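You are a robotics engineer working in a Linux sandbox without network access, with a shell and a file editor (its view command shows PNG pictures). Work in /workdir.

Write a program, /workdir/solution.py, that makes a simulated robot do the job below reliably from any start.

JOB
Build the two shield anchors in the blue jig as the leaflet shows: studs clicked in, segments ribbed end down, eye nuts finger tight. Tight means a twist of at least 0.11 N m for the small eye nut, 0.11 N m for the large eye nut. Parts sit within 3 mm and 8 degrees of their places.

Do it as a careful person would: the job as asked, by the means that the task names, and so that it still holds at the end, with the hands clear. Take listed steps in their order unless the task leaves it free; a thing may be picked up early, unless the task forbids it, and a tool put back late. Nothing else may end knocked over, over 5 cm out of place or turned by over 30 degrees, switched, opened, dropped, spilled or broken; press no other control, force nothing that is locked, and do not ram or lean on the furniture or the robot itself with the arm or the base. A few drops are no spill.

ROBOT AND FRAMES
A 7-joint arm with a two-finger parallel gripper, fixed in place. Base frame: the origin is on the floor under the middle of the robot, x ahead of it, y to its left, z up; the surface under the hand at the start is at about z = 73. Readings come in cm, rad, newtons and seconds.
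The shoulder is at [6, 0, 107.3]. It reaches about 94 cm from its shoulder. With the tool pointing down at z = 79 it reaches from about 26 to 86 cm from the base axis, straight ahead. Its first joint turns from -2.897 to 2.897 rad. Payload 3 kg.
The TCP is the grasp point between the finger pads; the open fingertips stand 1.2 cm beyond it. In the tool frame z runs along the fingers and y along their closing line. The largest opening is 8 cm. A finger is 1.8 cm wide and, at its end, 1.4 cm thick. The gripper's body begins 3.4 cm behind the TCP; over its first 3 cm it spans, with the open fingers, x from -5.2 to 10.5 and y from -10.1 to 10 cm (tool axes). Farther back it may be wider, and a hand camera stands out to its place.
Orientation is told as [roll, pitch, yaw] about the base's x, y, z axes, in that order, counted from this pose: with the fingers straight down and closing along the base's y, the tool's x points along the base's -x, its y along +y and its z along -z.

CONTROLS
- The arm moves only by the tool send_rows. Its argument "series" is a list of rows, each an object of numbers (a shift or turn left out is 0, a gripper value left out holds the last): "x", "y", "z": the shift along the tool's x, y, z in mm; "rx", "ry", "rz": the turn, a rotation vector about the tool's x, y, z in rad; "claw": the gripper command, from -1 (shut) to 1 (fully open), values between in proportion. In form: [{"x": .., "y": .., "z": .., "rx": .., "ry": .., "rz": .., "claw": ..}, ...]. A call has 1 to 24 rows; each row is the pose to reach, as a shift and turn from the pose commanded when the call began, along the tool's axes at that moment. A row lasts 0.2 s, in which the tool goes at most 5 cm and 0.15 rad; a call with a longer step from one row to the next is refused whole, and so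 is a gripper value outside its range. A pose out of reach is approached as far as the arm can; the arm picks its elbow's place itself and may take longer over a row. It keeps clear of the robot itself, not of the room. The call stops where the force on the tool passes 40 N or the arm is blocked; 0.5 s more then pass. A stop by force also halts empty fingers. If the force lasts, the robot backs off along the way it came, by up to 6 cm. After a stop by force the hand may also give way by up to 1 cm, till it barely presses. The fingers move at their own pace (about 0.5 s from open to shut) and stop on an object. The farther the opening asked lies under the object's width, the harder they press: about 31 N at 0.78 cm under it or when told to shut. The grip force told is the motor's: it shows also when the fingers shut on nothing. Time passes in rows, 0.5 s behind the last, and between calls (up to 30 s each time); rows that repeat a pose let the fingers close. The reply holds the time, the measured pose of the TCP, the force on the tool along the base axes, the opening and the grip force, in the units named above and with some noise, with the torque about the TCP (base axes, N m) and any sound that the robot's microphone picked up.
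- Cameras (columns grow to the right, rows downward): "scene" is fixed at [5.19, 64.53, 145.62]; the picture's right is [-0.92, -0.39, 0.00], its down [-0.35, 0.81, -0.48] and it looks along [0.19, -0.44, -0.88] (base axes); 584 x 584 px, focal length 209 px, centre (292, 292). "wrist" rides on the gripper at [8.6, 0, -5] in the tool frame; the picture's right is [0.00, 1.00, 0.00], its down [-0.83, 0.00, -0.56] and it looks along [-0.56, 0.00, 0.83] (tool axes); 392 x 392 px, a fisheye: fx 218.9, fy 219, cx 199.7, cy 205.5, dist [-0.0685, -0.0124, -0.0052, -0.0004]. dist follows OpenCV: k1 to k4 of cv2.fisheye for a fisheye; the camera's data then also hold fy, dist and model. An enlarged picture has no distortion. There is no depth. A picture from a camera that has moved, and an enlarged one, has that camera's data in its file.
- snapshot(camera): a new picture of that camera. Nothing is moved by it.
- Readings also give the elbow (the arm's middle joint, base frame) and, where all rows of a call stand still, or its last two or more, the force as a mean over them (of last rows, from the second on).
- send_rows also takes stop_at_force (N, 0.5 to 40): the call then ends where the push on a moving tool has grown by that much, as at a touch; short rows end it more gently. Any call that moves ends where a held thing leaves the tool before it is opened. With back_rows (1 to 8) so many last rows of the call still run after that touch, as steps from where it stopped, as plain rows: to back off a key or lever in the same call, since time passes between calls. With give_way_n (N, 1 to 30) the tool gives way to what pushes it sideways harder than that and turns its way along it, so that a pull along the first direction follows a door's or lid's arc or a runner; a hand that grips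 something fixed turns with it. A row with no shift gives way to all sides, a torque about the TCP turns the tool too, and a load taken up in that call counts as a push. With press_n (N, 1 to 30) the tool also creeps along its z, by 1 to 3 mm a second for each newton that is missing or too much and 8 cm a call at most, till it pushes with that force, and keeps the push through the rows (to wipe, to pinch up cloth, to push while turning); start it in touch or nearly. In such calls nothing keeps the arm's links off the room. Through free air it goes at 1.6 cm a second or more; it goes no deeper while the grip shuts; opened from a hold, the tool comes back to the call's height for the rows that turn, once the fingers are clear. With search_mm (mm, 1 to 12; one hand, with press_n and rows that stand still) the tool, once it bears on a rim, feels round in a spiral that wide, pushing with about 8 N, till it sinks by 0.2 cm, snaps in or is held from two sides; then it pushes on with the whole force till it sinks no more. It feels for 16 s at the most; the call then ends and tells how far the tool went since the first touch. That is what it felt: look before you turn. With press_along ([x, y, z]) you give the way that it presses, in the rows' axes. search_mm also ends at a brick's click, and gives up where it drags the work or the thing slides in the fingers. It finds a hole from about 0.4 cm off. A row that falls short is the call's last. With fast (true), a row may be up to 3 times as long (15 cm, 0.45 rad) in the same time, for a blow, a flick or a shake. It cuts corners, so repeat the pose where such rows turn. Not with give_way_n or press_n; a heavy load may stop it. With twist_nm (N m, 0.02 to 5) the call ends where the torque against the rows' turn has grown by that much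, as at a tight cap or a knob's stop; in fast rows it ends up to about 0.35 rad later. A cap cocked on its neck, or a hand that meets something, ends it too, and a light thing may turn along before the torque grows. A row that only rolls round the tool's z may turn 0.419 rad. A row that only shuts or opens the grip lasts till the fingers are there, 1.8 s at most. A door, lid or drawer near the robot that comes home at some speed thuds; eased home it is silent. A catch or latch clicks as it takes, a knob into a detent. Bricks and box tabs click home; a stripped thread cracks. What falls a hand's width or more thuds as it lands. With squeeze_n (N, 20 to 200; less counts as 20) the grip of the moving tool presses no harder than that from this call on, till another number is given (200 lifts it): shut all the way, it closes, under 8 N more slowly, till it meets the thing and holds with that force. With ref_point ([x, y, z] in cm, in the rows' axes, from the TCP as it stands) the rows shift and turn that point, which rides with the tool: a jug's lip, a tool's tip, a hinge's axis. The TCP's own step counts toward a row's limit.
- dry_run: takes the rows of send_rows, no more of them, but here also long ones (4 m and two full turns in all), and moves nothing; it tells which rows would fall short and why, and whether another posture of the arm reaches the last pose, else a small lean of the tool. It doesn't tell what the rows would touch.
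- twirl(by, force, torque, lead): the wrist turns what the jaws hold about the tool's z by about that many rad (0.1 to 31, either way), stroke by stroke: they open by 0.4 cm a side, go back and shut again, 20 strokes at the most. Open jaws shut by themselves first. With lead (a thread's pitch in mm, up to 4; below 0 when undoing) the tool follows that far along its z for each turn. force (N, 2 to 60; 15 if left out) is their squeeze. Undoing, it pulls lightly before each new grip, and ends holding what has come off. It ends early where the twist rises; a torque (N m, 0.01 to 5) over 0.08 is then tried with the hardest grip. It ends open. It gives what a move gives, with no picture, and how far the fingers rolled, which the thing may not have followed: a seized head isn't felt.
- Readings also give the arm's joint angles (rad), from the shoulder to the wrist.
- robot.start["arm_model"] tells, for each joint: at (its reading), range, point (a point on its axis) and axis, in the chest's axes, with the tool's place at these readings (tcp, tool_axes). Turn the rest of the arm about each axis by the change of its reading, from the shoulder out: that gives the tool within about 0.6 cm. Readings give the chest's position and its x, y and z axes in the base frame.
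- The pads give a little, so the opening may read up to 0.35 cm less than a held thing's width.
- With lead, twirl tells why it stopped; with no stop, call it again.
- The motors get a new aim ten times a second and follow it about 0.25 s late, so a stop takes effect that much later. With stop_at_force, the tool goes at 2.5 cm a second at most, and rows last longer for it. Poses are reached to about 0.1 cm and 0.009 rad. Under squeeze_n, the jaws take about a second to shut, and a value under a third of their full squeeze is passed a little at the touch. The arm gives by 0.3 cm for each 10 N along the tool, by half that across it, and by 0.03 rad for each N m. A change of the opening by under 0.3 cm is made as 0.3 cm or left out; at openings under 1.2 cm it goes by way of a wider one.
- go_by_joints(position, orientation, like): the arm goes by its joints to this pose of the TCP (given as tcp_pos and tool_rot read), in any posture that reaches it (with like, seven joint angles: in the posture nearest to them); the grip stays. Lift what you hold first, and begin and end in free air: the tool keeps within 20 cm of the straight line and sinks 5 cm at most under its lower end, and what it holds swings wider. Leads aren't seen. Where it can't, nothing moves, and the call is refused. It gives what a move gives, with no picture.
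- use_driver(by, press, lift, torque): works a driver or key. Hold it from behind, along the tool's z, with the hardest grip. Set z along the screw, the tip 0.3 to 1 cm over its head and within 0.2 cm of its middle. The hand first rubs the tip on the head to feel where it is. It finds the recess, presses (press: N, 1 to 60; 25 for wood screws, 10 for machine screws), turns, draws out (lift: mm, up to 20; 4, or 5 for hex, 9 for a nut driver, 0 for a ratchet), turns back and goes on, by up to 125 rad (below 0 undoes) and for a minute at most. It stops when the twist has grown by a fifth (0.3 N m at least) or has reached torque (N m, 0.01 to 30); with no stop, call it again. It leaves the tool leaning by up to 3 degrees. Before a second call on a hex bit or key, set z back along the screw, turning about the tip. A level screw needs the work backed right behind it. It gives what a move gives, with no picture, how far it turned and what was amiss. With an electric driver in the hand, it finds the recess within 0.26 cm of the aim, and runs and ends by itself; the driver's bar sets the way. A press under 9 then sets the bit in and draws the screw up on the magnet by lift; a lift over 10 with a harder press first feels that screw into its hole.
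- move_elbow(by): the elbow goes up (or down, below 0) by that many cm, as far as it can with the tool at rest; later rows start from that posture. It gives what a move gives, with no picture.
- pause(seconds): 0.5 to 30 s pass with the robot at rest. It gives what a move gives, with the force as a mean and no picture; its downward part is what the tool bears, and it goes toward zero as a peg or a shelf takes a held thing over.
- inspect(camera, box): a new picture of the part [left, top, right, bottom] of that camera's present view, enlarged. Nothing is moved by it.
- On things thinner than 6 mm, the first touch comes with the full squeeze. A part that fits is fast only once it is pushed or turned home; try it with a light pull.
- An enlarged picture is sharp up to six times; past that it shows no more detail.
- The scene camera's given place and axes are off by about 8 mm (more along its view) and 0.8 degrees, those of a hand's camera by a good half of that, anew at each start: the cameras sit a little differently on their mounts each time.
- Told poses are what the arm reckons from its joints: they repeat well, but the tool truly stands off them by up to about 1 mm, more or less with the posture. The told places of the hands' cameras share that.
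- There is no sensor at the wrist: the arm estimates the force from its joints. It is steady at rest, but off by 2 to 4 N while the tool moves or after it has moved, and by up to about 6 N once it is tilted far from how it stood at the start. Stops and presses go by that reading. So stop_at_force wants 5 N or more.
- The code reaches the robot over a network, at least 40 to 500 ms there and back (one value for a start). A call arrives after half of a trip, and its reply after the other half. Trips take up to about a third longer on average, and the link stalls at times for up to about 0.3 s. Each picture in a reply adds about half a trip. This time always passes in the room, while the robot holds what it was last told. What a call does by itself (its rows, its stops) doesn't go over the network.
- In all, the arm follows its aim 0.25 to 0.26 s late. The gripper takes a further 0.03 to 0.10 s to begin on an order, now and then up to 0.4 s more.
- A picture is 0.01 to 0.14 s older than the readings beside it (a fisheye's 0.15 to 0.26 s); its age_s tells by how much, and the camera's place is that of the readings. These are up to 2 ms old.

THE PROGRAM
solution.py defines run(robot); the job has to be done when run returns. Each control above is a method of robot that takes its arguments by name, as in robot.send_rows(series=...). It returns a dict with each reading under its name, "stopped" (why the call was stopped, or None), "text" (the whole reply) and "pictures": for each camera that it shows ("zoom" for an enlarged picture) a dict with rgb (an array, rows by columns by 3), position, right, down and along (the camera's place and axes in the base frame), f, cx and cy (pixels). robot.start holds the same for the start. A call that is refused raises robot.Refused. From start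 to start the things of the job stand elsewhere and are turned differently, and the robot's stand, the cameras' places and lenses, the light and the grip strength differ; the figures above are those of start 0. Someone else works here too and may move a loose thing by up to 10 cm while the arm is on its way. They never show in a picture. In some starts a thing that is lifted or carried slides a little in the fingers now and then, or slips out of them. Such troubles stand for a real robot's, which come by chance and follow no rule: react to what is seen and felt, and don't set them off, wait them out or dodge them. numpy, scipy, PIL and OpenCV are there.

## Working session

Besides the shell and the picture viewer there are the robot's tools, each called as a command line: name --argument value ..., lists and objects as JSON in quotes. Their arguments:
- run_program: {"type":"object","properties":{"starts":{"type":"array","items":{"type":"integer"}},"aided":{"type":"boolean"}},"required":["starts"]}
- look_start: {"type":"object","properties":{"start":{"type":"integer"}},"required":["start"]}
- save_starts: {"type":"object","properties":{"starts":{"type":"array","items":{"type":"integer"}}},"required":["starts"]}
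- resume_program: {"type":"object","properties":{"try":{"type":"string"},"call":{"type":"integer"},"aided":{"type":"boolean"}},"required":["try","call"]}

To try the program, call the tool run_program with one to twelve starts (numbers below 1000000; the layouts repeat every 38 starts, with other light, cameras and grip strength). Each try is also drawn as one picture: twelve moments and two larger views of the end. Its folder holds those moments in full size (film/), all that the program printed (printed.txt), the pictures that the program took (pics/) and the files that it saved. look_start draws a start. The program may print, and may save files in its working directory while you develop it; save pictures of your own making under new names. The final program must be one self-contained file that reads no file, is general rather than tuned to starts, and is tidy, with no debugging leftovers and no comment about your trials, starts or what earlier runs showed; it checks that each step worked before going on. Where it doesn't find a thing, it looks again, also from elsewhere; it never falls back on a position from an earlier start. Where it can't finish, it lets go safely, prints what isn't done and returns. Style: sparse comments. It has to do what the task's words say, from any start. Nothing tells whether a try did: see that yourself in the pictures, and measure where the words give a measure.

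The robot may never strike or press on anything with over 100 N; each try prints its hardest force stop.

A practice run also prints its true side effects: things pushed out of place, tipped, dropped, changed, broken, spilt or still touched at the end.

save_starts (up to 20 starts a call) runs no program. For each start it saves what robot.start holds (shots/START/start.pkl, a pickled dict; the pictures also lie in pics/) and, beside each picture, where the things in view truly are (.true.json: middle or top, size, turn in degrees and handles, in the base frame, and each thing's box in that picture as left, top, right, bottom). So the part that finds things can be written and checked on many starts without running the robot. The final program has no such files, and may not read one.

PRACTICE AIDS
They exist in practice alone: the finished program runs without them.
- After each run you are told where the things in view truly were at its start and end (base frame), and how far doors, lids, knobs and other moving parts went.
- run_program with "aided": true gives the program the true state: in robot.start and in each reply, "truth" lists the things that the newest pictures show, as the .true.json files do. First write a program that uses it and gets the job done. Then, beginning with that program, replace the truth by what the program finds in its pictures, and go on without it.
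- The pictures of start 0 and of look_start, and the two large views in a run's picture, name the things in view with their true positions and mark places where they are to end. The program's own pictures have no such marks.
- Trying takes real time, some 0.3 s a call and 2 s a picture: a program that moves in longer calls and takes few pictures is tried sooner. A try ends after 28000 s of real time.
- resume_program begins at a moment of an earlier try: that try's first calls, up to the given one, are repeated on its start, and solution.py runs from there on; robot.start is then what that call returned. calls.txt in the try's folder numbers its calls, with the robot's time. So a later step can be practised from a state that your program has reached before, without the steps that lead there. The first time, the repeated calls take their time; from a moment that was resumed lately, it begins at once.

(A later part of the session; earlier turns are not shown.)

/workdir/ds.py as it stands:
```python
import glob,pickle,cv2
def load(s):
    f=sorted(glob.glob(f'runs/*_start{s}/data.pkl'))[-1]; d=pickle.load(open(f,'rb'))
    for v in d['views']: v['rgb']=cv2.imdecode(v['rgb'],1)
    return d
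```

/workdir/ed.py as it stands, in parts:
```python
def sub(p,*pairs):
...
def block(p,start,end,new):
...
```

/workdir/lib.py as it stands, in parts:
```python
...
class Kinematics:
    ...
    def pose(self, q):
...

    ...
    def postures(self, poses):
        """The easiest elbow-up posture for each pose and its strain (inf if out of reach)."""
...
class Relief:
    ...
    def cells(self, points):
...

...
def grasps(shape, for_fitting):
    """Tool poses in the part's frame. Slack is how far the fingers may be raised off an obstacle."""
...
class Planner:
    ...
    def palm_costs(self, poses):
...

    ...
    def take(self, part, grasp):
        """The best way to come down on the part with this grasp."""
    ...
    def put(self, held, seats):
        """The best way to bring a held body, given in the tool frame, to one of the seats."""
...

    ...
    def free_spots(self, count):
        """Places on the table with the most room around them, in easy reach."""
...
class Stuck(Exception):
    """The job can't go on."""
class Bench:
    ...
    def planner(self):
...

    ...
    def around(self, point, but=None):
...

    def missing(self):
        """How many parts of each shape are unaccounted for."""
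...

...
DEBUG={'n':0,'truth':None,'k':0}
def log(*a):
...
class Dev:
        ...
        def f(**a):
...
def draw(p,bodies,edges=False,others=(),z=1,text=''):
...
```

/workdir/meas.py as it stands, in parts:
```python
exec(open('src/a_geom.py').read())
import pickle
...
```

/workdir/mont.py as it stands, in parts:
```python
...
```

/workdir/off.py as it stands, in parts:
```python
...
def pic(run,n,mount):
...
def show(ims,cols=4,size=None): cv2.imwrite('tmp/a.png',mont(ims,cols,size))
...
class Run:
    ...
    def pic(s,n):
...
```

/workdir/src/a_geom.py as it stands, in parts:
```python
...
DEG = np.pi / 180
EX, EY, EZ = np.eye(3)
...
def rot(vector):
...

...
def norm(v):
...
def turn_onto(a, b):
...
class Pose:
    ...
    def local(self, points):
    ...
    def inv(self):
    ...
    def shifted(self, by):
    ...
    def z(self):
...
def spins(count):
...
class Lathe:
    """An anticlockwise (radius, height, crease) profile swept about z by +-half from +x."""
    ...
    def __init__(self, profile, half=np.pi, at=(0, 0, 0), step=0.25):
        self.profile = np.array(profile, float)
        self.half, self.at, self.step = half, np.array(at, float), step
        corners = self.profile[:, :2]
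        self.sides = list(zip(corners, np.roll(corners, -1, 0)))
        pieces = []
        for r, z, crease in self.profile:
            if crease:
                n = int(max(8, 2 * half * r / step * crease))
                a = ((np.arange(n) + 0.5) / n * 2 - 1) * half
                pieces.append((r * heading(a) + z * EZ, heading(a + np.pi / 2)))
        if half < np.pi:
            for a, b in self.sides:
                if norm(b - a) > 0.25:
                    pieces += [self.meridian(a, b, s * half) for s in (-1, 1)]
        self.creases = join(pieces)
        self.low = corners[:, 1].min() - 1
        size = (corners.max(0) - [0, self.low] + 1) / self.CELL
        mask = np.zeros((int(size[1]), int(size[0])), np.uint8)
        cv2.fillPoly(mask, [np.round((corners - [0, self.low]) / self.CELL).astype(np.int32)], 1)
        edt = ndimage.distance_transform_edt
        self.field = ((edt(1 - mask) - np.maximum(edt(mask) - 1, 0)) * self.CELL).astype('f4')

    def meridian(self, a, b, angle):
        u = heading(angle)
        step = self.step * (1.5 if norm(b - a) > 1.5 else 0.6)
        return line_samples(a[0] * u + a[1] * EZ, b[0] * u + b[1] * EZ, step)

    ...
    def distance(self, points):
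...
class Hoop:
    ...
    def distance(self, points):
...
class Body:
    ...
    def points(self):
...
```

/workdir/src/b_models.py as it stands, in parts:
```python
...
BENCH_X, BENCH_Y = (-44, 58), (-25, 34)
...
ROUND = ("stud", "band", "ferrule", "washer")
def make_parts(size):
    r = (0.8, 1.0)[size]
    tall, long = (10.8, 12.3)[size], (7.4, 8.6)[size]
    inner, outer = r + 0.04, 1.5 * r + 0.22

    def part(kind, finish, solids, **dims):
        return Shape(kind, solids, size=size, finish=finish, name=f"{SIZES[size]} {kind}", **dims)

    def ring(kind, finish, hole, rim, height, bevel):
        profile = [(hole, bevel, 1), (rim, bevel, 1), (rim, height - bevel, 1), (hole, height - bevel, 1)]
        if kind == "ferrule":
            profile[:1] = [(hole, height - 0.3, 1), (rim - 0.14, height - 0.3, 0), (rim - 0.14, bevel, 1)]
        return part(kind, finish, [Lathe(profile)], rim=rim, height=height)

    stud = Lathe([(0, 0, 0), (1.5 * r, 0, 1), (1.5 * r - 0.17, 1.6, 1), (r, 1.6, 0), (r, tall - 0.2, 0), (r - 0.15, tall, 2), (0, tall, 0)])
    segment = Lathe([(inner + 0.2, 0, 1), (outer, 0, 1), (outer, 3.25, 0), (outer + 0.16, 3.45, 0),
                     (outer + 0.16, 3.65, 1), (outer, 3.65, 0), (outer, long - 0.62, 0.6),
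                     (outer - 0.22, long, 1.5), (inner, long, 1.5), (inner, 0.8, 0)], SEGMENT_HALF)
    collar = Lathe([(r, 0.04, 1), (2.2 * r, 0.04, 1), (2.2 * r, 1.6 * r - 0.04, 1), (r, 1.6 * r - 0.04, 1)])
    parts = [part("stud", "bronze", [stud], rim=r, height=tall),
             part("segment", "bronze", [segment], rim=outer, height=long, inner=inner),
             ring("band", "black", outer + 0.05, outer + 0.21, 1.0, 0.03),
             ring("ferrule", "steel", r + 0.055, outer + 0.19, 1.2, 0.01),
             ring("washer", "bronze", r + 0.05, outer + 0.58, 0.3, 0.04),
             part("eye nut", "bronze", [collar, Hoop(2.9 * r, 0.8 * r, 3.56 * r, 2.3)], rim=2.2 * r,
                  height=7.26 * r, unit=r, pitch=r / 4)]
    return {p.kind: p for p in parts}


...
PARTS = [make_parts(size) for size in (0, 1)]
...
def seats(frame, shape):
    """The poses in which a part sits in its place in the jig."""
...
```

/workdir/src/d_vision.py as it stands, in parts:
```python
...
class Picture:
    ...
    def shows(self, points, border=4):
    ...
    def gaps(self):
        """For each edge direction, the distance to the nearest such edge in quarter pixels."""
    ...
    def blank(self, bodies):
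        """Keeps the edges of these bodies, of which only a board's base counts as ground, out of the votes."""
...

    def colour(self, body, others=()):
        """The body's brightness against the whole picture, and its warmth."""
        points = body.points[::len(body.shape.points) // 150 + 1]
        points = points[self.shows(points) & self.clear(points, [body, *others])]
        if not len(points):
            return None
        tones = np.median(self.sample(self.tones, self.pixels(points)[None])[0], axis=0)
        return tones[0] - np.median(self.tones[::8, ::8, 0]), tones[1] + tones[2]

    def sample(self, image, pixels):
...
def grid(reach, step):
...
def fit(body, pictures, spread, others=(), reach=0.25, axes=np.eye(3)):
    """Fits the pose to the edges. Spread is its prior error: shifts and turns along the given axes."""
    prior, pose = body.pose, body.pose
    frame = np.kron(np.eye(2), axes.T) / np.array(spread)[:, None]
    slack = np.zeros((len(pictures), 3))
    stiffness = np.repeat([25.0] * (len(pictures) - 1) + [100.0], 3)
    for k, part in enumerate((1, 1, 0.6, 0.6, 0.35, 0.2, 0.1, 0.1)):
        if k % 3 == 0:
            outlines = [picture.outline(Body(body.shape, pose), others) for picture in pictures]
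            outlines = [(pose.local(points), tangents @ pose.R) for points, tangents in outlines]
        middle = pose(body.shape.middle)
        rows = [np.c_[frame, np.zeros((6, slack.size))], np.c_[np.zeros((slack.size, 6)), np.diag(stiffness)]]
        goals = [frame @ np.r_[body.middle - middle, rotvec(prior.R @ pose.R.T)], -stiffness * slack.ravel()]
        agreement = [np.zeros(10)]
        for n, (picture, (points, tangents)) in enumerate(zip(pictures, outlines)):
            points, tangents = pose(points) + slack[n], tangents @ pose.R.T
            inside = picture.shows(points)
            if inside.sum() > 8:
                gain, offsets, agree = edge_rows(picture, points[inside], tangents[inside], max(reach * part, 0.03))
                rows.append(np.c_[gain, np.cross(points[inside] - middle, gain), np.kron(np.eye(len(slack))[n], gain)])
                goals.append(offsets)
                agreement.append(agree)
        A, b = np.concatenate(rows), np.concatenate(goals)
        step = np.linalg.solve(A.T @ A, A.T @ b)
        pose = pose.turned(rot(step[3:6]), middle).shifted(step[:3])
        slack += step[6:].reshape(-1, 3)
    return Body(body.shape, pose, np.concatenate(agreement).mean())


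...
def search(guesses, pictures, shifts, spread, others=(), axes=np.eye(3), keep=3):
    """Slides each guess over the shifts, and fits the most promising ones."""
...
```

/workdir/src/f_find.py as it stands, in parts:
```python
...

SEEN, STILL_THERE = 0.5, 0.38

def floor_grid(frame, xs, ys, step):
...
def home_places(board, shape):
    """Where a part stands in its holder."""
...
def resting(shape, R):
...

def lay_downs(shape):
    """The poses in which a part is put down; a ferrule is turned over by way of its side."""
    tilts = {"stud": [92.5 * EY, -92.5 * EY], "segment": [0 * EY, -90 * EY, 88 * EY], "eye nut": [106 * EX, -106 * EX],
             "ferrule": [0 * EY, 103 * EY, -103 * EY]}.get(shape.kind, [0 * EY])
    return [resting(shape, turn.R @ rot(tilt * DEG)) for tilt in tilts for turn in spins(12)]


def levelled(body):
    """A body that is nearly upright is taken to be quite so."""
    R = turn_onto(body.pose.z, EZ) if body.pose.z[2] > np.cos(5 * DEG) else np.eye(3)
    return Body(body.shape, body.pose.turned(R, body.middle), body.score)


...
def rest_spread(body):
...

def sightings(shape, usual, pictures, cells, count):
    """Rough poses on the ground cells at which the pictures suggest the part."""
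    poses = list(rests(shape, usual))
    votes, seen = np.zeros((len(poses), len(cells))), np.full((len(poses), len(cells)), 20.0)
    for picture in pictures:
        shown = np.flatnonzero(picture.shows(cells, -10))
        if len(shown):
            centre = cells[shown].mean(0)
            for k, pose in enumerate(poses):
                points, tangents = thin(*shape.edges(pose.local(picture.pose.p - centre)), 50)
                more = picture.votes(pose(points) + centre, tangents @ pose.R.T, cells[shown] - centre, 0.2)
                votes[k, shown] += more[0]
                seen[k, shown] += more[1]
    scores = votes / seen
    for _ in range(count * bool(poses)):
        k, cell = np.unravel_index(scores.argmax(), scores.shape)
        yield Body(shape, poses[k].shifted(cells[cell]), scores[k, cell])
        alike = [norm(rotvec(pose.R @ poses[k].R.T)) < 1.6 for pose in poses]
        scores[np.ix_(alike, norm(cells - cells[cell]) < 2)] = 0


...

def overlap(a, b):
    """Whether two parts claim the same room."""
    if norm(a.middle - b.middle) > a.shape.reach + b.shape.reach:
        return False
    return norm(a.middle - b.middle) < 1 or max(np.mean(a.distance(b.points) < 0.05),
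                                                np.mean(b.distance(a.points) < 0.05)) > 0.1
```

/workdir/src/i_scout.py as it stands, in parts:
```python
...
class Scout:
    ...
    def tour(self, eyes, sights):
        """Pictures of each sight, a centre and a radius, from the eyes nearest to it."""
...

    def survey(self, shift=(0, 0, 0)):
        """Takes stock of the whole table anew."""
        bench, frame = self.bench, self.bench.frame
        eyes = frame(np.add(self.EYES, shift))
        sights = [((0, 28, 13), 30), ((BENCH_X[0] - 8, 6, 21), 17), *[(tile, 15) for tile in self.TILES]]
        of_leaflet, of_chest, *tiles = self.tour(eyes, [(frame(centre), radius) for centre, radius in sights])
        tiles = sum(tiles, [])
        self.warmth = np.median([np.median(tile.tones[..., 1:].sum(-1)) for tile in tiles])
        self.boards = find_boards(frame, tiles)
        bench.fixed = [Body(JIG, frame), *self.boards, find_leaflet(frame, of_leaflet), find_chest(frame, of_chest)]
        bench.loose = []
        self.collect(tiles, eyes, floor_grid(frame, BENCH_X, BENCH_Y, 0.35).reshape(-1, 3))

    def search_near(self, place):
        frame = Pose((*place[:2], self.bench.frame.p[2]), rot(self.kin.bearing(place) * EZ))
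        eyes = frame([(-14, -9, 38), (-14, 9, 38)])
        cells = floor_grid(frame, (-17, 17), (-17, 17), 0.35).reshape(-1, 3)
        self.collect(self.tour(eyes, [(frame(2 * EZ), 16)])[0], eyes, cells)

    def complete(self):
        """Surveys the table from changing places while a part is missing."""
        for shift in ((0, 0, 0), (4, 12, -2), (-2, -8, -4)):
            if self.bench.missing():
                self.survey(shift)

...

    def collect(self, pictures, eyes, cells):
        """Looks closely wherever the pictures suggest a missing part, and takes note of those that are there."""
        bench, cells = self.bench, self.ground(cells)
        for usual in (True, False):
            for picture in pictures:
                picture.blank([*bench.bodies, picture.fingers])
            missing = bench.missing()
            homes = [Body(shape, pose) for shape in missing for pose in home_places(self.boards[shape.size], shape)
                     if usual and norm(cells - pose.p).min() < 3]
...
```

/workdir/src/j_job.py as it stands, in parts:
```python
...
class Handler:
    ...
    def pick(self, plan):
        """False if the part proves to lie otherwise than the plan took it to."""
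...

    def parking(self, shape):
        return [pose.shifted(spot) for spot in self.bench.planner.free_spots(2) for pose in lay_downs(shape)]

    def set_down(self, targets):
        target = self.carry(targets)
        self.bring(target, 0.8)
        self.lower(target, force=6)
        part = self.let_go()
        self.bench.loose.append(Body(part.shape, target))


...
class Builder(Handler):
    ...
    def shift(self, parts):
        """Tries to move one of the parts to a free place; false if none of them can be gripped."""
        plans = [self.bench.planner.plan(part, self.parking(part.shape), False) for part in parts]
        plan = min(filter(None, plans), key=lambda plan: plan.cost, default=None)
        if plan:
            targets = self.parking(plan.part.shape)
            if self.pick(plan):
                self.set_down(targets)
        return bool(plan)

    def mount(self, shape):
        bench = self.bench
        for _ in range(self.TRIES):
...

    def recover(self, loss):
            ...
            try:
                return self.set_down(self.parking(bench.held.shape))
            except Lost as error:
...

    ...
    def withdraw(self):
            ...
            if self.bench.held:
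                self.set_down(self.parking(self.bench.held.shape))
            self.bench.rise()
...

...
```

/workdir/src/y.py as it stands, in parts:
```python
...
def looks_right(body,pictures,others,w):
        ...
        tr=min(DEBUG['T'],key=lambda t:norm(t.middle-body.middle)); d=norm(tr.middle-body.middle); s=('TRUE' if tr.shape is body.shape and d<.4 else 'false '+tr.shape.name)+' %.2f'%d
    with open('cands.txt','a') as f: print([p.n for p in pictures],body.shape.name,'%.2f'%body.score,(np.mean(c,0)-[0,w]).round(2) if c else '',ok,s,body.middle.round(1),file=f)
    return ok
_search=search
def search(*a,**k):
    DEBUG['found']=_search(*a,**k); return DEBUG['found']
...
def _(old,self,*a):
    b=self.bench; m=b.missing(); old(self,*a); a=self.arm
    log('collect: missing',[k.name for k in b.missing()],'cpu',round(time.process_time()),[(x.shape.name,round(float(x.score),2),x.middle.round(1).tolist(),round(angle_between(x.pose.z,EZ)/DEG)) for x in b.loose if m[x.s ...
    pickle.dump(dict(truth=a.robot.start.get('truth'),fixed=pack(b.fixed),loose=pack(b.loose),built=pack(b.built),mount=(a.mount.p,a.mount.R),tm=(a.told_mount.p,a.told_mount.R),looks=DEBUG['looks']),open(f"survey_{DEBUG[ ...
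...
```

View /workdir/tmp/a.png

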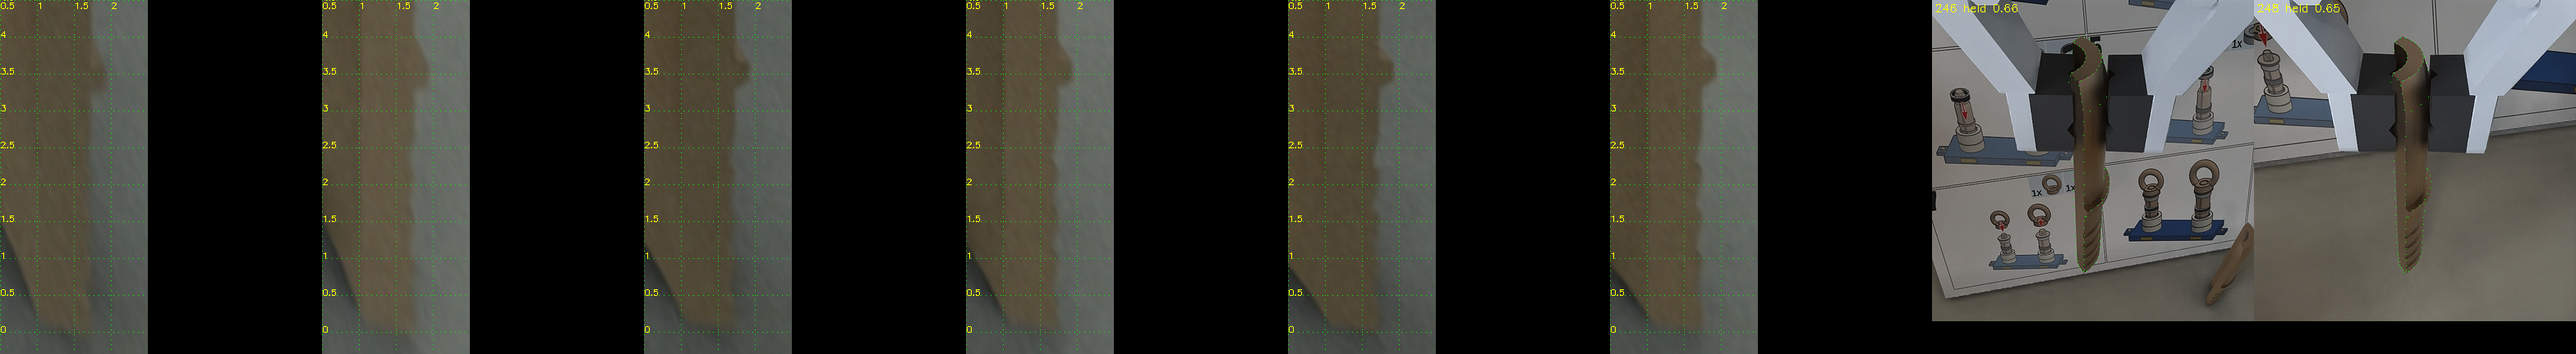

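```bash
cd /workdir && python - <<'E'
from ed import *
sub('b_models.py','''    segment = Lathe([(inner + 0.2, 0, 1), (outer, 0, 1), (outer, 3.25, 0)''','''    ribs = [(outer, z, 0.5) for z in (0.95, 1.57, 2.19)]
    segment = Lathe([(inner + 0.2, 0, 1), (outer, 0, 1), *ribs, (outer, 3.25, 0)''')
sub('a_geom.py','n = int(max(8, 2 * half * r / step * crease))','n = int(max(5, 2 * half * r / step * crease))','(1.5 if norm(b - a) > 1.5 else 0.6)','(1.5 if norm(b - a) > 1.5 else 0.8)')
sub('d_vision.py','''    return Body(body.shape, pose, np.concatenate(agreement).mean())''','''    if body.shape.kind in ROUND:
        pose.R = turn_onto(prior.z, pose.z) @ prior.R
    return Body(body.shape, pose, np.concatenate(agreement).mean())''',
'''    def colour(''','''    def clutter(self, points):
        """How strongly edges of differing directions meet at each point; masked where it isn't seen."""
        pixels, shown = self.pixels(points), self.shows(points, 6)
        scale = self.scale(points[shown].mean(0)) if shown.any() else 1
        strength, angle = self.gradient
        weight = np.clip(strength / self.grain / 3 - 1, 0, 2) * (self.gaps[0] != self.OUTSIDE)
        total, cos, sin = (cv2.GaussianBlur(weight * x, (0, 0), scale) for x in (1, np.cos(2 * angle), np.sin(2 * angle)))
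        return np.ma.array(self.sample(total - np.hypot(cos, sin), pixels) * scale / 2,
                           mask=~shown | (self.sample(self.gaps[0], pixels) == self.OUTSIDE))

    def colour(''')
sub('f_find.py','def sightings(','''def busy_places(pictures, cells, limit):
    """Places where something seems to lie, each with the cells around it that show it."""
    logs = np.ma.array([np.ma.log(picture.clutter(cells + EZ) + 0.02) for picture in pictures])
    busy = np.ma.exp(logs.mean(0)).filled(0)
    left = busy.copy()
    while left.max() > limit:
        peak = cells[np.unravel_index(left.argmax(), left.shape)]
        centre = cells[(norm(cells - peak) < 5.5) & (left > limit)].mean(0)
        centre = centre if norm(centre - peak) < 3 else peak
        left[norm(cells - centre) < 4.5] = 0
        yield centre


def sightings(''','''"""Places where something seems to lie, each with the cells around it that show it."""''','''"""Places on the ground where something seems to lie, the plainest first."""''')
block('f_find.py','def overlap',None,'''def overlap(part, other):
    """Whether a part claims the room of another body."""
    if norm(part.middle - other.middle) > part.shape.reach + other.shape.reach:
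        return False
    if other.shape.kind not in PARTS[0]:
        return np.mean(other.distance(part.points + 0.2 * EZ) < -0.1) > 0.05
    return norm(part.middle - other.middle) < 1 or max(np.mean(part.distance(other.points) < 0.05),
                                                       np.mean(other.distance(part.points) < 0.05)) > 0.1
''')
sub('f_find.py','SEEN, STILL_THERE = 0.5, 0.38','SURE, SEEN, STILL_THERE = 0.6, 0.48, 0.4')
block('i_scout.py','    def collect(',None,'''    def collect(self, pictures, eyes, cells, limit):
        """Looks closely wherever the pictures show something, and takes note of the missing parts among it."""
        bench, known = self.bench, list(self.bench.loose)
        for picture in pictures:
            picture.blank([*bench.bodies, picture.fingers])
        homes = [Body(shape, pose) for shape in bench.missing() for pose in home_places(self.boards[shape.size], shape)
                 if norm(cells - pose.p).min() < 3]
        sites = list(itertools.islice(busy_places(pictures, cells, limit), 30))
        sights = [(site + 2 * EZ, 8) for site in sites]
        for home in homes:
            if all(norm(home.middle - centre) > 4 for centre, _ in sights):
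                sights.append((home.middle, 7))
        views, found = self.tour(eyes, sights), []

        def note(bodies, close_ups):
            found.extend(body for body in bodies
                         if body.score > SEEN and looks_right(body, close_ups, bench.fixed[:3], self.warmth))
            choose(SURE)

        def choose(least):
            bench.loose = list(known)
            for body in sorted(found, key=lambda body: -body.score - 0.03 * body.shape.reach):
                if body.score > least and bench.missing()[body.shape]:
                    if not any(overlap(body, other) for other in bench.loose + bench.built):
                        bench.loose.append(levelled(body))

        for home in homes:
            close_ups = views[np.argmin([norm(home.middle - centre) for centre, _ in sights])]
            note([search([home], close_ups, grid((0.3, 0.3, 0), 0.1), rest_spread(home), bench.fixed[:3])], close_ups)
        for usual, (site, close_ups) in itertools.product((True, False), zip(sites, views)):
            others = bench.around(site)
            for picture in close_ups if bench.missing() else []:
                picture.blank(others)
            ground = self.ground(site + grid((5.1, 5.1, 0), 0.3))
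            guesses = [guess for shape in bench.missing() for guess in sightings(shape, usual, close_ups, ground, 2)]
            for guess in sorted(guesses, key=lambda guess: -guess.score)[:8]:
                if guess.score > 0.3 and not any(overlap(guess, part) for part in bench.loose if part.score > 0.7):
                    body = settle(guess, close_ups, others)
                    note([body] * (not any(overlap(body, other) for other in bench.fixed)), close_ups)
        choose(SEEN)
''')
sub('i_scout.py','BENCH_Y, 0.35).reshape(-1, 3))','BENCH_Y, 0.5), limit)','def survey(self, shift=(0, 0, 0)):','def survey(self, shift, limit):',
'''        cells = floor_grid(frame, (-17, 17), (-17, 17), 0.35).reshape(-1, 3)
        self.collect(self.tour(eyes, [(frame(2 * EZ), 16)])[0], eyes, cells)''','''        x, y, _ = self.bench.frame.local(place)
        xs, ys = np.clip((x - 17, x + 17), *BENCH_X), np.clip((y - 17, y + 17), *BENCH_Y)
        self.collect(self.tour(eyes, [(frame(2 * EZ), 16)])[0], eyes, floor_grid(self.bench.frame, xs, ys, 0.5), 0.5)''',
'''        for shift in ((0, 0, 0), (4, 12, -2), (-2, -8, -4)):''','''        for shift, limit in (((0, 0, 0), 0.7), ((4, 12, -2), 0.4), ((-2, -8, -4), 0.25)):''','self.survey(shift)','self.survey(shift, limit)')
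block('f_find.py','def lay_downs','def levelled','''def lay_downs(shape):
    """Sets of poses in which a part can be put down, the handiest first."""
    ways = {"stud": [[92.5 * EY, -92.5 * EY]], "segment": [[0 * EY], [-90 * EY, 88 * EY]],
            "eye nut": [[106 * EX, -106 * EX], [0 * EX]], "ferrule": [[0 * EY], [103 * EY, -103 * EY], [180 * EY]]}
    return [[resting(shape, turn.R @ rot(tilt * DEG)) for tilt in tilts for turn in spins(12)]
            for tilts in ways.get(shape.kind, [[0 * EY]])]


''')
block('j_job.py','    def parking','    def set_down','''    def parkings(self, shape):
        spots = list(self.bench.planner.free_spots(3))
        return [[pose.shifted(spot) for spot in spots for pose in poses] for poses in lay_downs(shape)]

    def park(self):
        """Puts the held part down at a free place."""
        for targets in self.parkings(self.bench.held.shape):
            if self.bench.planner.put(self.bench.held, targets):
                return self.set_down(targets)
        raise Stuck(f"there is no place for the {self.bench.held.shape.name}")

''')
block('j_job.py','        plans = [self.bench.planner.plan(part, self.parking','    def mount','''        for part in parts:
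            for targets in self.parkings(part.shape):
                plan = self.bench.planner.plan(part, targets, False)
                if plan:
                    if self.pick(plan):
                        self.set_down(targets)
                    return True
        return False

''')
sub('j_job.py','return self.set_down(self.parking(bench.held.shape))','return self.park()','self.set_down(self.parking(self.bench.held.shape))','self.park()',
'plan = min(filter(None, plans), key=lambda plan: plan.cost, default=None)','plan = min(filter(None, plans), key=lambda plan: (plan.part.pose.z[2] > 0.7, plan.cost), default=None)')
sub('y.py',"_search=search\n","""_settle=settle
def settle(g,*a):
    b=_settle(g,*a); b.vote=g.score; DEBUG['settles']=DEBUG.get('settles',0)+1; return b
_search=search
""","'%.2f'%body.score,(np","'%.2f vote %.2f'%(body.score,getattr(body,'vote',0)),(np","'cpu',round(time.process_time()),[","'cpu',round(time.process_time()),'settles',DEBUG.get('settles'),'wrong',[(x.shape.name,round(float(x.score),2)) for x in b.loose if DEBUG['T'] and len(m)>11 and not any(t.shape is x.shape and norm(t.middle-x.middle)<.5 for t in DEBUG['T'])],[")
E
./mk.sh; cat > t8.py <<'E'
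from off import *
r=Run('022_start7'); S=PARTS[1]['segment']; b=[x for x in r.loose if x.shape is S and x.pose.z[2]<.5][0]
built=[Body(PARTS[z]['stud'],seats(r.J,PARTS[z]['stud'])[0]) for z in(0,1)]; loose=[x for x in r.loose if x.shape.kind!='stud' and x.shape is not PARTS[0]['segment']]
P=Planner(r.kin,r.J,r.fixed+loose+built)
for g in grasps(S,False):
    t=P.take(b,g)
    if t:
        h=Body(S,g.pose.inv()); spots=list(P.free_spots(3))
        print(g.pose.p,g.pose.z,g.pose.R[:,0],round(t.cost,1),[(x and round(x.cost,1)) for x in [P.put(h,[s]) for s in seats(r.J,S)]],P.palm_costs([s@g.pose for s in seats(r.J,S)]),r.kin.postures([s@g.pose for s in seats(r.J,S)])[1],(P.put(h,[p.shifted(s) for s in spots for p in lay_downs(S)[0]]) or [None])[0])
E
python t8.py
```

```text
[1.331 0.    4.8  ] [-1.  0. -0.] [-0.  0.  1.] 2.4 [None, None, None] [inf inf  0.] [  inf 0.24  0.151] None
[ 1.331 -0.     4.8  ] [-1.  0. -0.] [ 0. -0. -1.] 2.9 [None, None, None] [inf inf inf] [  inf 0.373 0.199] None
[1.331 0.    8.13 ] [-1.  0. -0.] [-0.  0.  1.] 2.7 [None, None, None] [inf inf  0.] [  inf 0.24  0.154] 0.01849841607427393
[ 1.331 -0.     8.13 ] [-1.  0. -0.] [ 0. -0. -1.] 3.0 [None, None, None] [inf inf inf] [  inf 0.408 0.198] None
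```

run_program --starts '[4,7,16,18]' --aided true

```text
start 4: the program ran to its end; ended at 1294 s after 900 calls; force stops 0; side effects: none; picture: runs/023_start4/film.png
truly, at the start (base frame, cm): small shield segment middle [23.2, 64.9, 77.6], turned -43.0 degrees; small shield segment middle [26.8, 61.5, 77.6], turned -43.0 degrees; small shield segment middle [30.4, 58.1, 77.6], turned -43.0 degrees; small spring band middle [35.8, 67.7, 73.5], turned -144.0 degrees; small shield ferrule middle [47.0, 56.4, 73.6], turned 36.0 degrees; small shield washer middle [28.9, 48.4, 74.8], turned -43.0 degrees; large shield segment middle [40.4, 37.3, 77.3], turned 152.0 degrees; large shield segment middle [54.0, 7.4, 77.3], turned -144.0 degrees; large shield segment middle [86.1, 24.6, 77.3], turned -27.0 degrees; large spring band middle [63.0, 41.1, 73.5], turned -167.0 degrees; large shield ferrule middle [43.8, 24.8, 73.6], turned 164.0 degrees; large shield washer middle [71.8, 13.1, 74.8], turned -45.0 degrees; small cone stud middle [34.7, 53.9, 79.3], turned -43.0 degrees; small eye nut middle [25.2, 37.2, 74.7], turned -24.0 degrees; large cone stud middle [77.8, 18.4, 80.1], turned -45.0 degrees; large eye nut middle [59.8, 17.4, 75.4], turned 62.0 degrees
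truly, at the end (base frame, cm): small spring band middle [45.3, 45.3, 80.2], turned -162.0 degrees; small shield washer middle [45.3, 45.3, 83.8], turned -77.0 degrees; large shield segment middle [53.3, 36.4, 80.3], turned 75.0 degrees; large spring band middle [54.5, 36.0, 80.2], turned -169.0 degrees; large shield washer middle [54.5, 36.1, 85.0], turned -30.0 degrees; small cone stud middle [45.3, 45.3, 79.8], turned -59.0 degrees; small eye nut middle [38.6, 29.2, 74.2], turned 60.0 degrees; large cone stud middle [54.4, 36.1, 80.6], turned -28.0 degrees; large eye nut middle [59.8, 17.4, 75.4], turned 62.0 degrees; shield anchor leaflet middle [72.2, 57.2, 86.3], turned -53.0 degrees; small shield parts board middle [23.8, 53.2, 74.3], turned -43.0 degrees; large shield parts board middle [66.8, 18.0, 74.3], turned -45.0 degrees
the large segment slipped out
the small eye nut didn't go on
the small eye nut didn't go on
the small eye nut didn't go on
the small eye nut didn't go on
the small eye nut didn't go on
the small eye nut didn't go on
the small eye nut didn't go on
the small eye nut didn't go on
the small eye nut didn't go on
the small eye nut didn't go on
Stopped: the small eye nut couldn't be fitted.
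Not done: large eye nut not fitted; small eye nut not fitted; small eye nut not tight; large eye nut not tight
real 1415 cpu 55 MB 352

start 7: the program ran to its end; ended at 466 s after 420 calls; force stops 1, the hardest at 40 N; side effects: none; picture: runs/023_start7/film.png
truly, at the start (base frame, cm): small shield segment middle [27.5, 65.9, 77.6], turned -41.0 degrees; small shield segment middle [31.3, 62.7, 77.6], turned -41.0 degrees; small shield segment middle [35.1, 59.4, 77.6], turned -41.0 degrees; small spring band middle [25.9, 29.9, 73.5], turned 104.0 degrees; small shield ferrule middle [39.4, 34.2, 73.6], turned 54.0 degrees; small shield washer middle [34.0, 49.7, 74.8], turned -41.0 degrees; large shield segment middle [61.3, 43.1, 77.3], turned -170.0 degrees; large shield segment middle [64.9, 5.3, 78.2], turned 9.0 degrees; large shield segment middle [83.8, 2.2, 73.6], turned -21.0 degrees; large spring band middle [77.5, 22.9, 73.5], turned 61.0 degrees; large shield ferrule middle [46.8, 21.4, 73.6], turned -6.0 degrees; large shield washer middle [71.8, 6.0, 74.8], turned -45.0 degrees; small cone stud middle [39.6, 55.4, 79.3], turned -41.0 degrees; small eye nut middle [36.8, 26.6, 74.2], turned 86.0 degrees; large cone stud middle [77.8, 11.3, 80.1], turned -45.0 degrees; large eye nut middle [61.8, -6.8, 74.5], turned 11.0 degrees
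truly, at the end (base frame, cm): small shield segment middle [27.5, 65.9, 77.6], turned -41.0 degrees; small shield segment middle [44.2, 38.5, 79.7], turned 75.0 degrees; small shield segment middle [36.0, 43.6, 74.0], turned 13.0 degrees; small spring band middle [25.9, 29.9, 73.5], turned 104.0 degrees; small shield ferrule middle [39.4, 34.2, 73.6], turned 54.0 degrees; small shield washer middle [34.0, 49.7, 74.8], turned -41.0 degrees; large shield segment middle [61.3, 43.1, 77.3], turned -170.0 degrees; large shield segment middle [64.9, 5.3, 78.2], turned 9.0 degrees; large shield segment middle [83.8, 2.2, 73.6], turned -21.0 degrees; large spring band middle [77.5, 22.9, 73.5], turned 61.0 degrees; large shield ferrule middle [46.8, 21.4, 73.6], turned -6.0 degrees; large shield washer middle [71.8, 6.0, 74.8], turned -45.0 degrees; small cone stud middle [45.2, 38.2, 79.8], turned -60.0 degrees; small eye nut middle [36.8, 26.6, 74.2], turned 86.0 degrees; large cone stud middle [54.4, 29.0, 80.6], turned -29.0 degrees; large eye nut middle [61.8, -6.8, 74.5], turned 11.0 degrees
the small stud has moved
the small segment slipped out
Stopped: the arm was stopped on its way: the force on the tool passed its limit at 40 N (the readings are from after the stop); the commanded pose is now the measured one.
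Not done: large eye nut not fitted; large segment not fitted; small eye nut not fitted; large segment not fitted; small segment not fitted; small ferrule not fitted; large band not fitted; large washer not fitted; large ferrule not fitted; small washer not fitted; large segment not fitted; small band not fitted; small segment not fitted; small eye nut not tight; large eye nut not tight
real 389 cpu 69 MB 360

start 16: the program ran to its end; ended at 1289 s after 1000 calls; force stops 0; side effects: none; picture: runs/023_start16/film.png
truly, at the start (base frame, cm): small shield segment middle [30.2, 72.9, 77.6], turned -46.0 degrees; small shield segment middle [33.7, 69.3, 77.6], turned -46.0 degrees; small shield segment middle [37.2, 65.7, 77.6], turned -46.0 degrees; small spring band middle [11.9, 51.9, 73.5], turned 161.0 degrees; small shield ferrule middle [41.4, 51.0, 74.0], turned -76.0 degrees; small shield washer middle [35.3, 56.1, 74.8], turned -46.0 degrees; large shield segment middle [63.2, 41.1, 77.3], turned 43.0 degrees; large shield segment middle [79.7, 34.6, 77.3], turned -53.0 degrees; large shield segment middle [72.4, 4.9, 77.3], turned 128.0 degrees; large spring band middle [60.5, 13.2, 74.4], turned 28.0 degrees; large shield ferrule middle [47.9, 32.1, 73.6], turned 156.0 degrees; large shield washer middle [71.8, 13.1, 74.8], turned -45.0 degrees; small cone stud middle [41.4, 61.4, 79.3], turned -46.0 degrees; small eye nut middle [39.9, 39.6, 74.2], turned 95.0 degrees; large cone stud middle [77.8, 18.4, 80.1], turned -45.0 degrees; large eye nut middle [81.6, 25.2, 74.5], turned 120.0 degrees
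truly, at the end (base frame, cm): small shield segment middle [44.3, 45.6, 79.7], turned 75.0 degrees; small spring band middle [45.3, 45.2, 80.2], turned 116.0 degrees; small shield washer middle [45.3, 45.3, 83.8], turned -90.0 degrees; large shield segment middle [53.2, 36.4, 80.3], turned 74.0 degrees; large spring band middle [54.4, 36.1, 80.2], turned 42.0 degrees; large shield ferrule middle [54.5, 36.1, 84.2], turned 171.0 degrees; large shield washer middle [54.5, 36.1, 85.0], turned -30.0 degrees; small cone stud middle [45.3, 45.3, 79.8], turned -59.0 degrees; small eye nut middle [32.3, 35.7, 74.2], turned 90.0 degrees; large cone stud middle [54.4, 36.1, 80.6], turned -29.0 degrees; large eye nut middle [81.6, 25.2, 74.5], turned 120.0 degrees; shield anchor leaflet middle [66.4, 64.2, 86.3], turned -54.0 degrees
the small eye nut didn't go on
the small eye nut didn't go on
the small eye nut didn't go on
the small eye nut didn't go on
the small eye nut didn't go on
the small eye nut didn't go on
the small eye nut didn't go on
the small eye nut didn't go on
the small eye nut didn't go on
the small eye nut didn't go on
the small eye nut didn't go on
the small eye nut didn't go on
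Stopped: the small eye nut couldn't be fitted.
Not done: large eye nut not fitted; small eye nut not fitted; small eye nut not tight; large eye nut not tight
real 1493 cpu 61 MB 323

start 18: the program ran to its end; ended at 425 s after 300 calls; force stops 0; side effects: none; picture: runs/023_start18/film.png
truly, at the start (base frame, cm): small shield segment middle [37.6, 80.8, 77.6], turned -51.0 degrees; small shield segment middle [40.8, 76.9, 77.6], turned -51.0 degrees; small shield segment middle [44.0, 73.1, 77.6], turned -51.0 degrees; small spring band middle [25.9, 57.6, 73.5], turned 142.0 degrees; small shield ferrule middle [30.2, 48.9, 73.6], turned 140.0 degrees; small shield washer middle [41.2, 63.7, 74.8], turned -51.0 degrees; large shield segment middle [47.9, 35.1, 73.6], turned 21.0 degrees; large shield segment middle [54.5, 29.4, 73.6], turned -149.0 degrees; large shield segment middle [84.5, 36.2, 77.3], turned -177.0 degrees; large spring band middle [77.6, 33.8, 73.5], turned 100.0 degrees; large shield ferrule middle [69.0, 37.4, 73.6], turned -32.0 degrees; large shield washer middle [71.0, 12.7, 74.8], turned -40.0 degrees; small cone stud middle [47.7, 68.4, 79.3], turned -51.0 degrees; small eye nut middle [44.0, 42.4, 74.2], turned 76.0 degrees; large cone stud middle [76.5, 18.6, 80.1], turned -40.0 degrees; large eye nut middle [67.3, 6.0, 75.4], turned -166.0 degrees
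truly, at the end (base frame, cm): small shield segment middle [37.6, 80.8, 77.6], turned -51.0 degrees; small shield segment middle [47.6, 49.1, 79.7], turned 75.0 degrees; small shield segment middle [49.1, 47.7, 79.7], turned -164.0 degrees; small spring band middle [25.9, 57.6, 73.5], turned 142.0 degrees; small shield ferrule middle [30.2, 48.9, 73.6], turned 140.0 degrees; small shield washer middle [41.2, 63.7, 74.8], turned -51.0 degrees; large shield segment middle [47.9, 35.1, 73.6], turned 21.0 degrees; large shield segment middle [21.5, 50.5, 73.6], turned -150.0 degrees; large shield segment middle [84.5, 36.2, 77.3], turned -177.0 degrees; large spring band middle [77.6, 33.8, 73.5], turned 100.0 degrees; large shield ferrule middle [69.0, 37.4, 73.6], turned -32.0 degrees; large shield washer middle [71.0, 12.7, 74.8], turned -40.0 degrees; small cone stud middle [48.8, 48.8, 79.8], turned -75.0 degrees; small eye nut middle [40.1, 30.7, 74.2], turned 31.0 degrees; large cone stud middle [58.0, 39.6, 80.6], turned -14.0 degrees; large eye nut middle [67.3, 6.0, 75.4], turned -166.0 degrees
Stopped: the small segment can't be gripped where it lies.
Not done: large segment not fitted; large segment not fitted; large eye nut not fitted; small segment not fitted; large band not fitted; large washer not fitted; small washer not fitted; small band not fitted; small ferrule not fitted; large ferrule not fitted; large segment not fitted; small eye nut not fitted; small eye nut not tight; large eye nut not tight
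real 331 cpu 41 MB 372
```

```bash
cd /workdir && sed -n '3p;8p;30p' tmp/mon.txt; grep collect runs/023*/log.txt | cut -c1-220; grep -v review runs/023_start16/log.txt | sed -n '/pick small band/,$p' | head -52 | grep -v "held" | cut -c1-130;  grep -A12 "pick small eye" runs/023_start4/log.txt | tail -13 | cut -c1-130; tail -12 runs/023_start7/log.txt | cut -c1-160
```

```text
09:41:12 Mem: 3984 1006 2780 13 420 2977 9 0.25
09:43:42 Mem: 3984 1483 2239 13 487 2501 9 1.10
09:54:43 Mem: 3984 730 3153 13 327 3254 5 0.04
runs/023_start16/log.txt:[148] collect: missing [] cpu 16 settles 29 wrong [] 
runs/023_start18/log.txt:[148] collect: missing [] cpu 31 settles 114 wrong [] 
runs/023_start4/log.txt:[141] collect: missing [] cpu 19 settles 48 wrong [] 
runs/023_start4/log.txt:[365] collect: missing [] cpu 29 settles 50 wrong [] [('large segment', 0.69, [86.1, 24.3, 77.3], 0)]
runs/023_start7/log.txt:[144] collect: missing [] cpu 33 settles 131 wrong [('small stud', 0.6)] 
runs/023_start7/log.txt:[178] collect: missing ['small stud'] cpu 39 settles 149 wrong [] []
runs/023_start7/log.txt:[290] collect: missing [] cpu 60 settles 232 wrong [] 
runs/023_start7/log.txt:[386] collect: missing [] cpu 67 settles 251 wrong [] [('small segment', 0.78, [31.3, 62.8, 77.5], 0), ('small segment', 0.76, [27.5, 66.1, 77.5], 0), ('small segment', 0.81, [36.0, 43.6, 74.1], 7
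[436] pick small band [-34.9 -19.    0.2] cost 0.4 open 5.3 low 0 lean 0
[456]   lower 1.90 [-2.  1.  1.]  ['heard: snap']
[457]   press -1.55 [ 1. -0.  2.] stopped in row 5: it sank and bears again, or is h ['heard: snap']
[463]   confirm True 0.70 [-6.48 -0.14  6.7 ] err[ 0.02 -0.1  -0.04] tilt 3/0
[463] pick large band [ 26.9 -11.9   1.3] cost 0.0 open 5.9 low 0 lean 0
[482]   lower 1.85 [0. 0. 1.]  ['heard: snap']
[483]   press -0.96 [1. 2. 0.] stopped in row 5: it sank and bears again, or is h ['heard: snap']
[489]   confirm True 0.70 [6.47 0.04 6.59] err[-0.   -0.05 -0.15] tilt 2/0
[489] pick small ferrule [-26.  -18.    0.6] cost 0.0 open 5.2 low 0 lean 0
[508]   lower -0.03 [-1. -1.  1.] stopped in row 2: the force on the tool changed by ['heard: snap']
[514]   confirm True 0.70 [-6.47  0.05  9.35] err[ 0.04  0.01 -0.09] tilt 1/0
[514] pick large ferrule [ 4.7 -7.4  0.6] cost 0.8 open 5.8 low 0 lean 15
[533]   lower 0.03 [-0. -0.  2.] stopped in row 2: the force on the tool changed by ['heard: snap']
[539]   confirm True 0.71 [ 6.46 -0.06 10.66] err[ 0.   -0.11  0.03] tilt 1/0
[539] pick small washer [-21.2   0.7   1.7] cost 0.0 open 6.0 low 0 lean 0
[558]   lower -0.04 [-3. -2.  5.]  ['heard: snap']
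[564]   confirm True 0.75 [-6.46  0.06 10.52] err[ 0.07 -0.09 -0.16] tilt 0/0
[564] pick large washer [35.  -4.   1.8] cost 0.0 open 6.6 low 0 lean 0
[583]   lower -0.02 [-0.  0.  2.] stopped in row 1: the force on the tool changed by ['heard: snap']
[589]   confirm True 0.79 [ 6.51  0.05 11.74] err[ 0.03 -0.06 -0.15] tilt 0/0
[589] pick small eye nut [-13.  -17.    1.2] cost 2.1 open 5.5 low 0 lean 31
[611]   lower 0.92 [3. 2. 4.] stopped in row 1: the force on the tool changed by ['heard: snap']
[612]   press 0.85 [ 9. -3. 10.]  ['heard: snap']
[612] RECOVER the small eye nut didn't go on
[612]   SETDOWN
[621]   lower -0.01 [ 1.  0. -0.] stopped in row 1: the force on the tool changed by ['heard: snap']
[624] pick small eye nut [ -9.  -16.    1.2] cost 1.7 open 5.5 low 0 lean 31
[863] pick small eye nut [ -6.  -16.    1.2] cost 2.1 open 5.5 low 0 lean 31
[866]   review 0.80 0.80 [-0.07 -0.07 -0.09] err[-0.18 -0.05 -0.09] tilt 105/106
[868]   review 0.66 0.71 [0.07 0.03 0.04] err[-0.12 -0.02 -0.05] tilt 106/106
[872]   review 0.68 0.72 [ 0.   -0.02  0.01] err[-0.11 -0.05 -0.04] tilt 106/106
[876]   held w3.48 0.66 (wide 0.66) [ 0.57 -0.02  0.17] [  2. -10.  -1.] err[-0.09 -0.05 -0.08] tilt 116/115
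[881]   held w3.48 0.63 (wide 0.64) [0.01 0.01 0.02] [ 0. -1.  0.] err[ 0.02 -0.09 -0.08] tilt 0/0
[883]   held w3.48 0.69 (wide 0.69) [-0. -0.  0.] [-0. -0. -0.] err[-0.03 -0.05 -0.08] tilt 0/0
[885]   lower 0.89 [-1. -1.  3.] stopped in row 1: the force on the tool changed by ['heard: snap']
[886]   press 0.88 [-4.  1.  7.]  ['heard: snap']
[886] RECOVER the small eye nut didn't go on
[886]   SETDOWN
[891]   held w3.48 0.61 (wide 0.62) [0.01 0.   0.03] [ 0. -0.  0.] err[-0.1  -0.07 -0.07] tilt 107/106
[893]   held w3.48 0.63 (wide 0.64) [-0.03  0.    0.02] [-0. -0.  0.] err[-0.11 -0.06 -0.07] tilt 106/106
[357] RECOVER the small segment slipped out
[386] collect: missing [] cpu 67 settles 251 wrong [] [('small segment', 0.78, [31.3, 62.8, 77.5], 0), ('small segment', 0.76, [27.5, 66.1, 77.5], 0), ('small s
[386] pick small segment [-33.8   7.5   4.5] cost 0.9 open 3.5 low 0 lean 0
[389]   review 0.72 0.72 [-0.01 -0.18  0.03] err[ 0.03 -0.09 -0.02] tilt 0/0
[391]   review 0.70 0.74 [-0.02  0.02  0.04] err[ 0.01 -0.07  0.01] tilt 0/0
[395]   review 0.72 0.76 [ 0.01 -0.01 -0.  ] err[ 0.02 -0.08  0.01] tilt 0/0
[399]   held w2.19 0.65 (wide 0.64) [ 0.   -0.02  0.01] [ 0.  0. -0.] err[-0.01 -0.   -0.  ] tilt 0/1
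[402]   held w2.19 0.62 (wide 0.62) [0.   0.   0.01] [ 0. -0.  0.] err[ 0.03 -0.07 -0.  ] tilt 0/0
[404]   held w2.19 0.67 (wide 0.68) [ 0.   -0.   -0.01] [-0. -0. -0.] err[0.03 0.01 0.01] tilt 0/0
[407]   lower -0.01 [-1. -1.  6.]  ['heard: thud']
[414]   confirm True 0.63 [-6.33  0.08  2.95] err[ 0.2  -0.11 -0.07] tilt 1/0
[414] pick small segment [-38.8   7.1   4.5] cost 0.5 open 4.3 low 0 lean 0
```

```bash
cd /workdir && grep "small stud" runs/023_start7/cands.txt | cut -c1-130; python - <<'E'
from off import *
ims=[]
for name,k in (('023_start7',0),('023_start7',2),('023_start4',0),('023_start16',0),('023_start18',0)):
    r=Run(name,k); print(name,[(r.J.local(b.pose.p).round(1).tolist(),round(float(b.score),2)) for b in r.fixed[1:]])
    if name=='023_start7':
        ns=[n for n,l in r.looks.items() if l['r']==17][-2:]
        ims+=[draw(r.pic(n),[r.fixed[4]],text=str(n)) for n in ns]
r=Run('023_start7',0); t=[t for t in r.T if t.shape is PARTS[0]['stud']][0]; b=[t for t in r.loose if t.shape is PARTS[0]['stud']][0]
for x in (t,b):
    ns=sorted([n for n,l in r.looks.items() if l['r'] in(7,8)],key=lambda n:norm(r.looks[n]['c']-x.middle))[:2]
    P=[r.pic(n) for n in ns]; f=fit(x,P,rest_spread(x),r.fixed[:3]); print(f.score); ims+=[draw(p,[f],others=r.fixed[:3]) for p in P]
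show(ims,4)
E
```

```text
[124, 142] small stud 0.56 vote 0.00 [-0.14  0.54] True TRUE 0.15 [39.6 55.5 79.2]
[64, 83] small stud 0.51 vote 0.39 [-0.48  0.56] True false large band 7.62 [72.7 17.9 76.7]
[71, 94] small stud 0.60 vote 0.44 [-0.42  0.57] True false large band 8.87 [69.7 20.9 77.1]
[223, 246] small stud 0.65 vote 0.00 [-0.13  0.51] True TRUE 0.16 [39.7 55.5 79.3]
023_start7 [([-29.6, -0.3, -0.1], 0.64), ([28.0, -4.0, -0.1], 0.76), ([-0.2, 18.9, 0.6], 0.67), ([-51.0, 3.3, 17.4], 0.84)]
023_start7 [([-29.6, -0.3, -0.1], 0.64), ([28.0, -4.0, -0.1], 0.76), ([-0.8, 18.6, 0.7], 0.67), ([-50.9, 3.3, 17.5], 0.84)]
023_start4 [([-27.2, -9.5, -0.0], 0.62), ([28.0, -3.9, -0.1], 0.73), ([3.1, 17.5, 0.7], 0.59), ([-46.6, 1.0, 21.9], 0.8)]
023_start16 [([-28.2, 0.7, -0.1], 0.63), ([28.0, -4.0, -0.1], 0.76), ([-6.3, 18.7, 0.7], 0.72), ([-46.7, 0.9, 21.9], 0.81)]
023_start18 [([-29.3, 6.0, -0.1], 0.63), ([27.8, -10.4, -0.0], 0.68), ([5.4, 20.5, 0.8], 0.45), ([-46.7, 1.3, 21.8], 0.77)]
0.6701501894261976
0.4696901958266686
```

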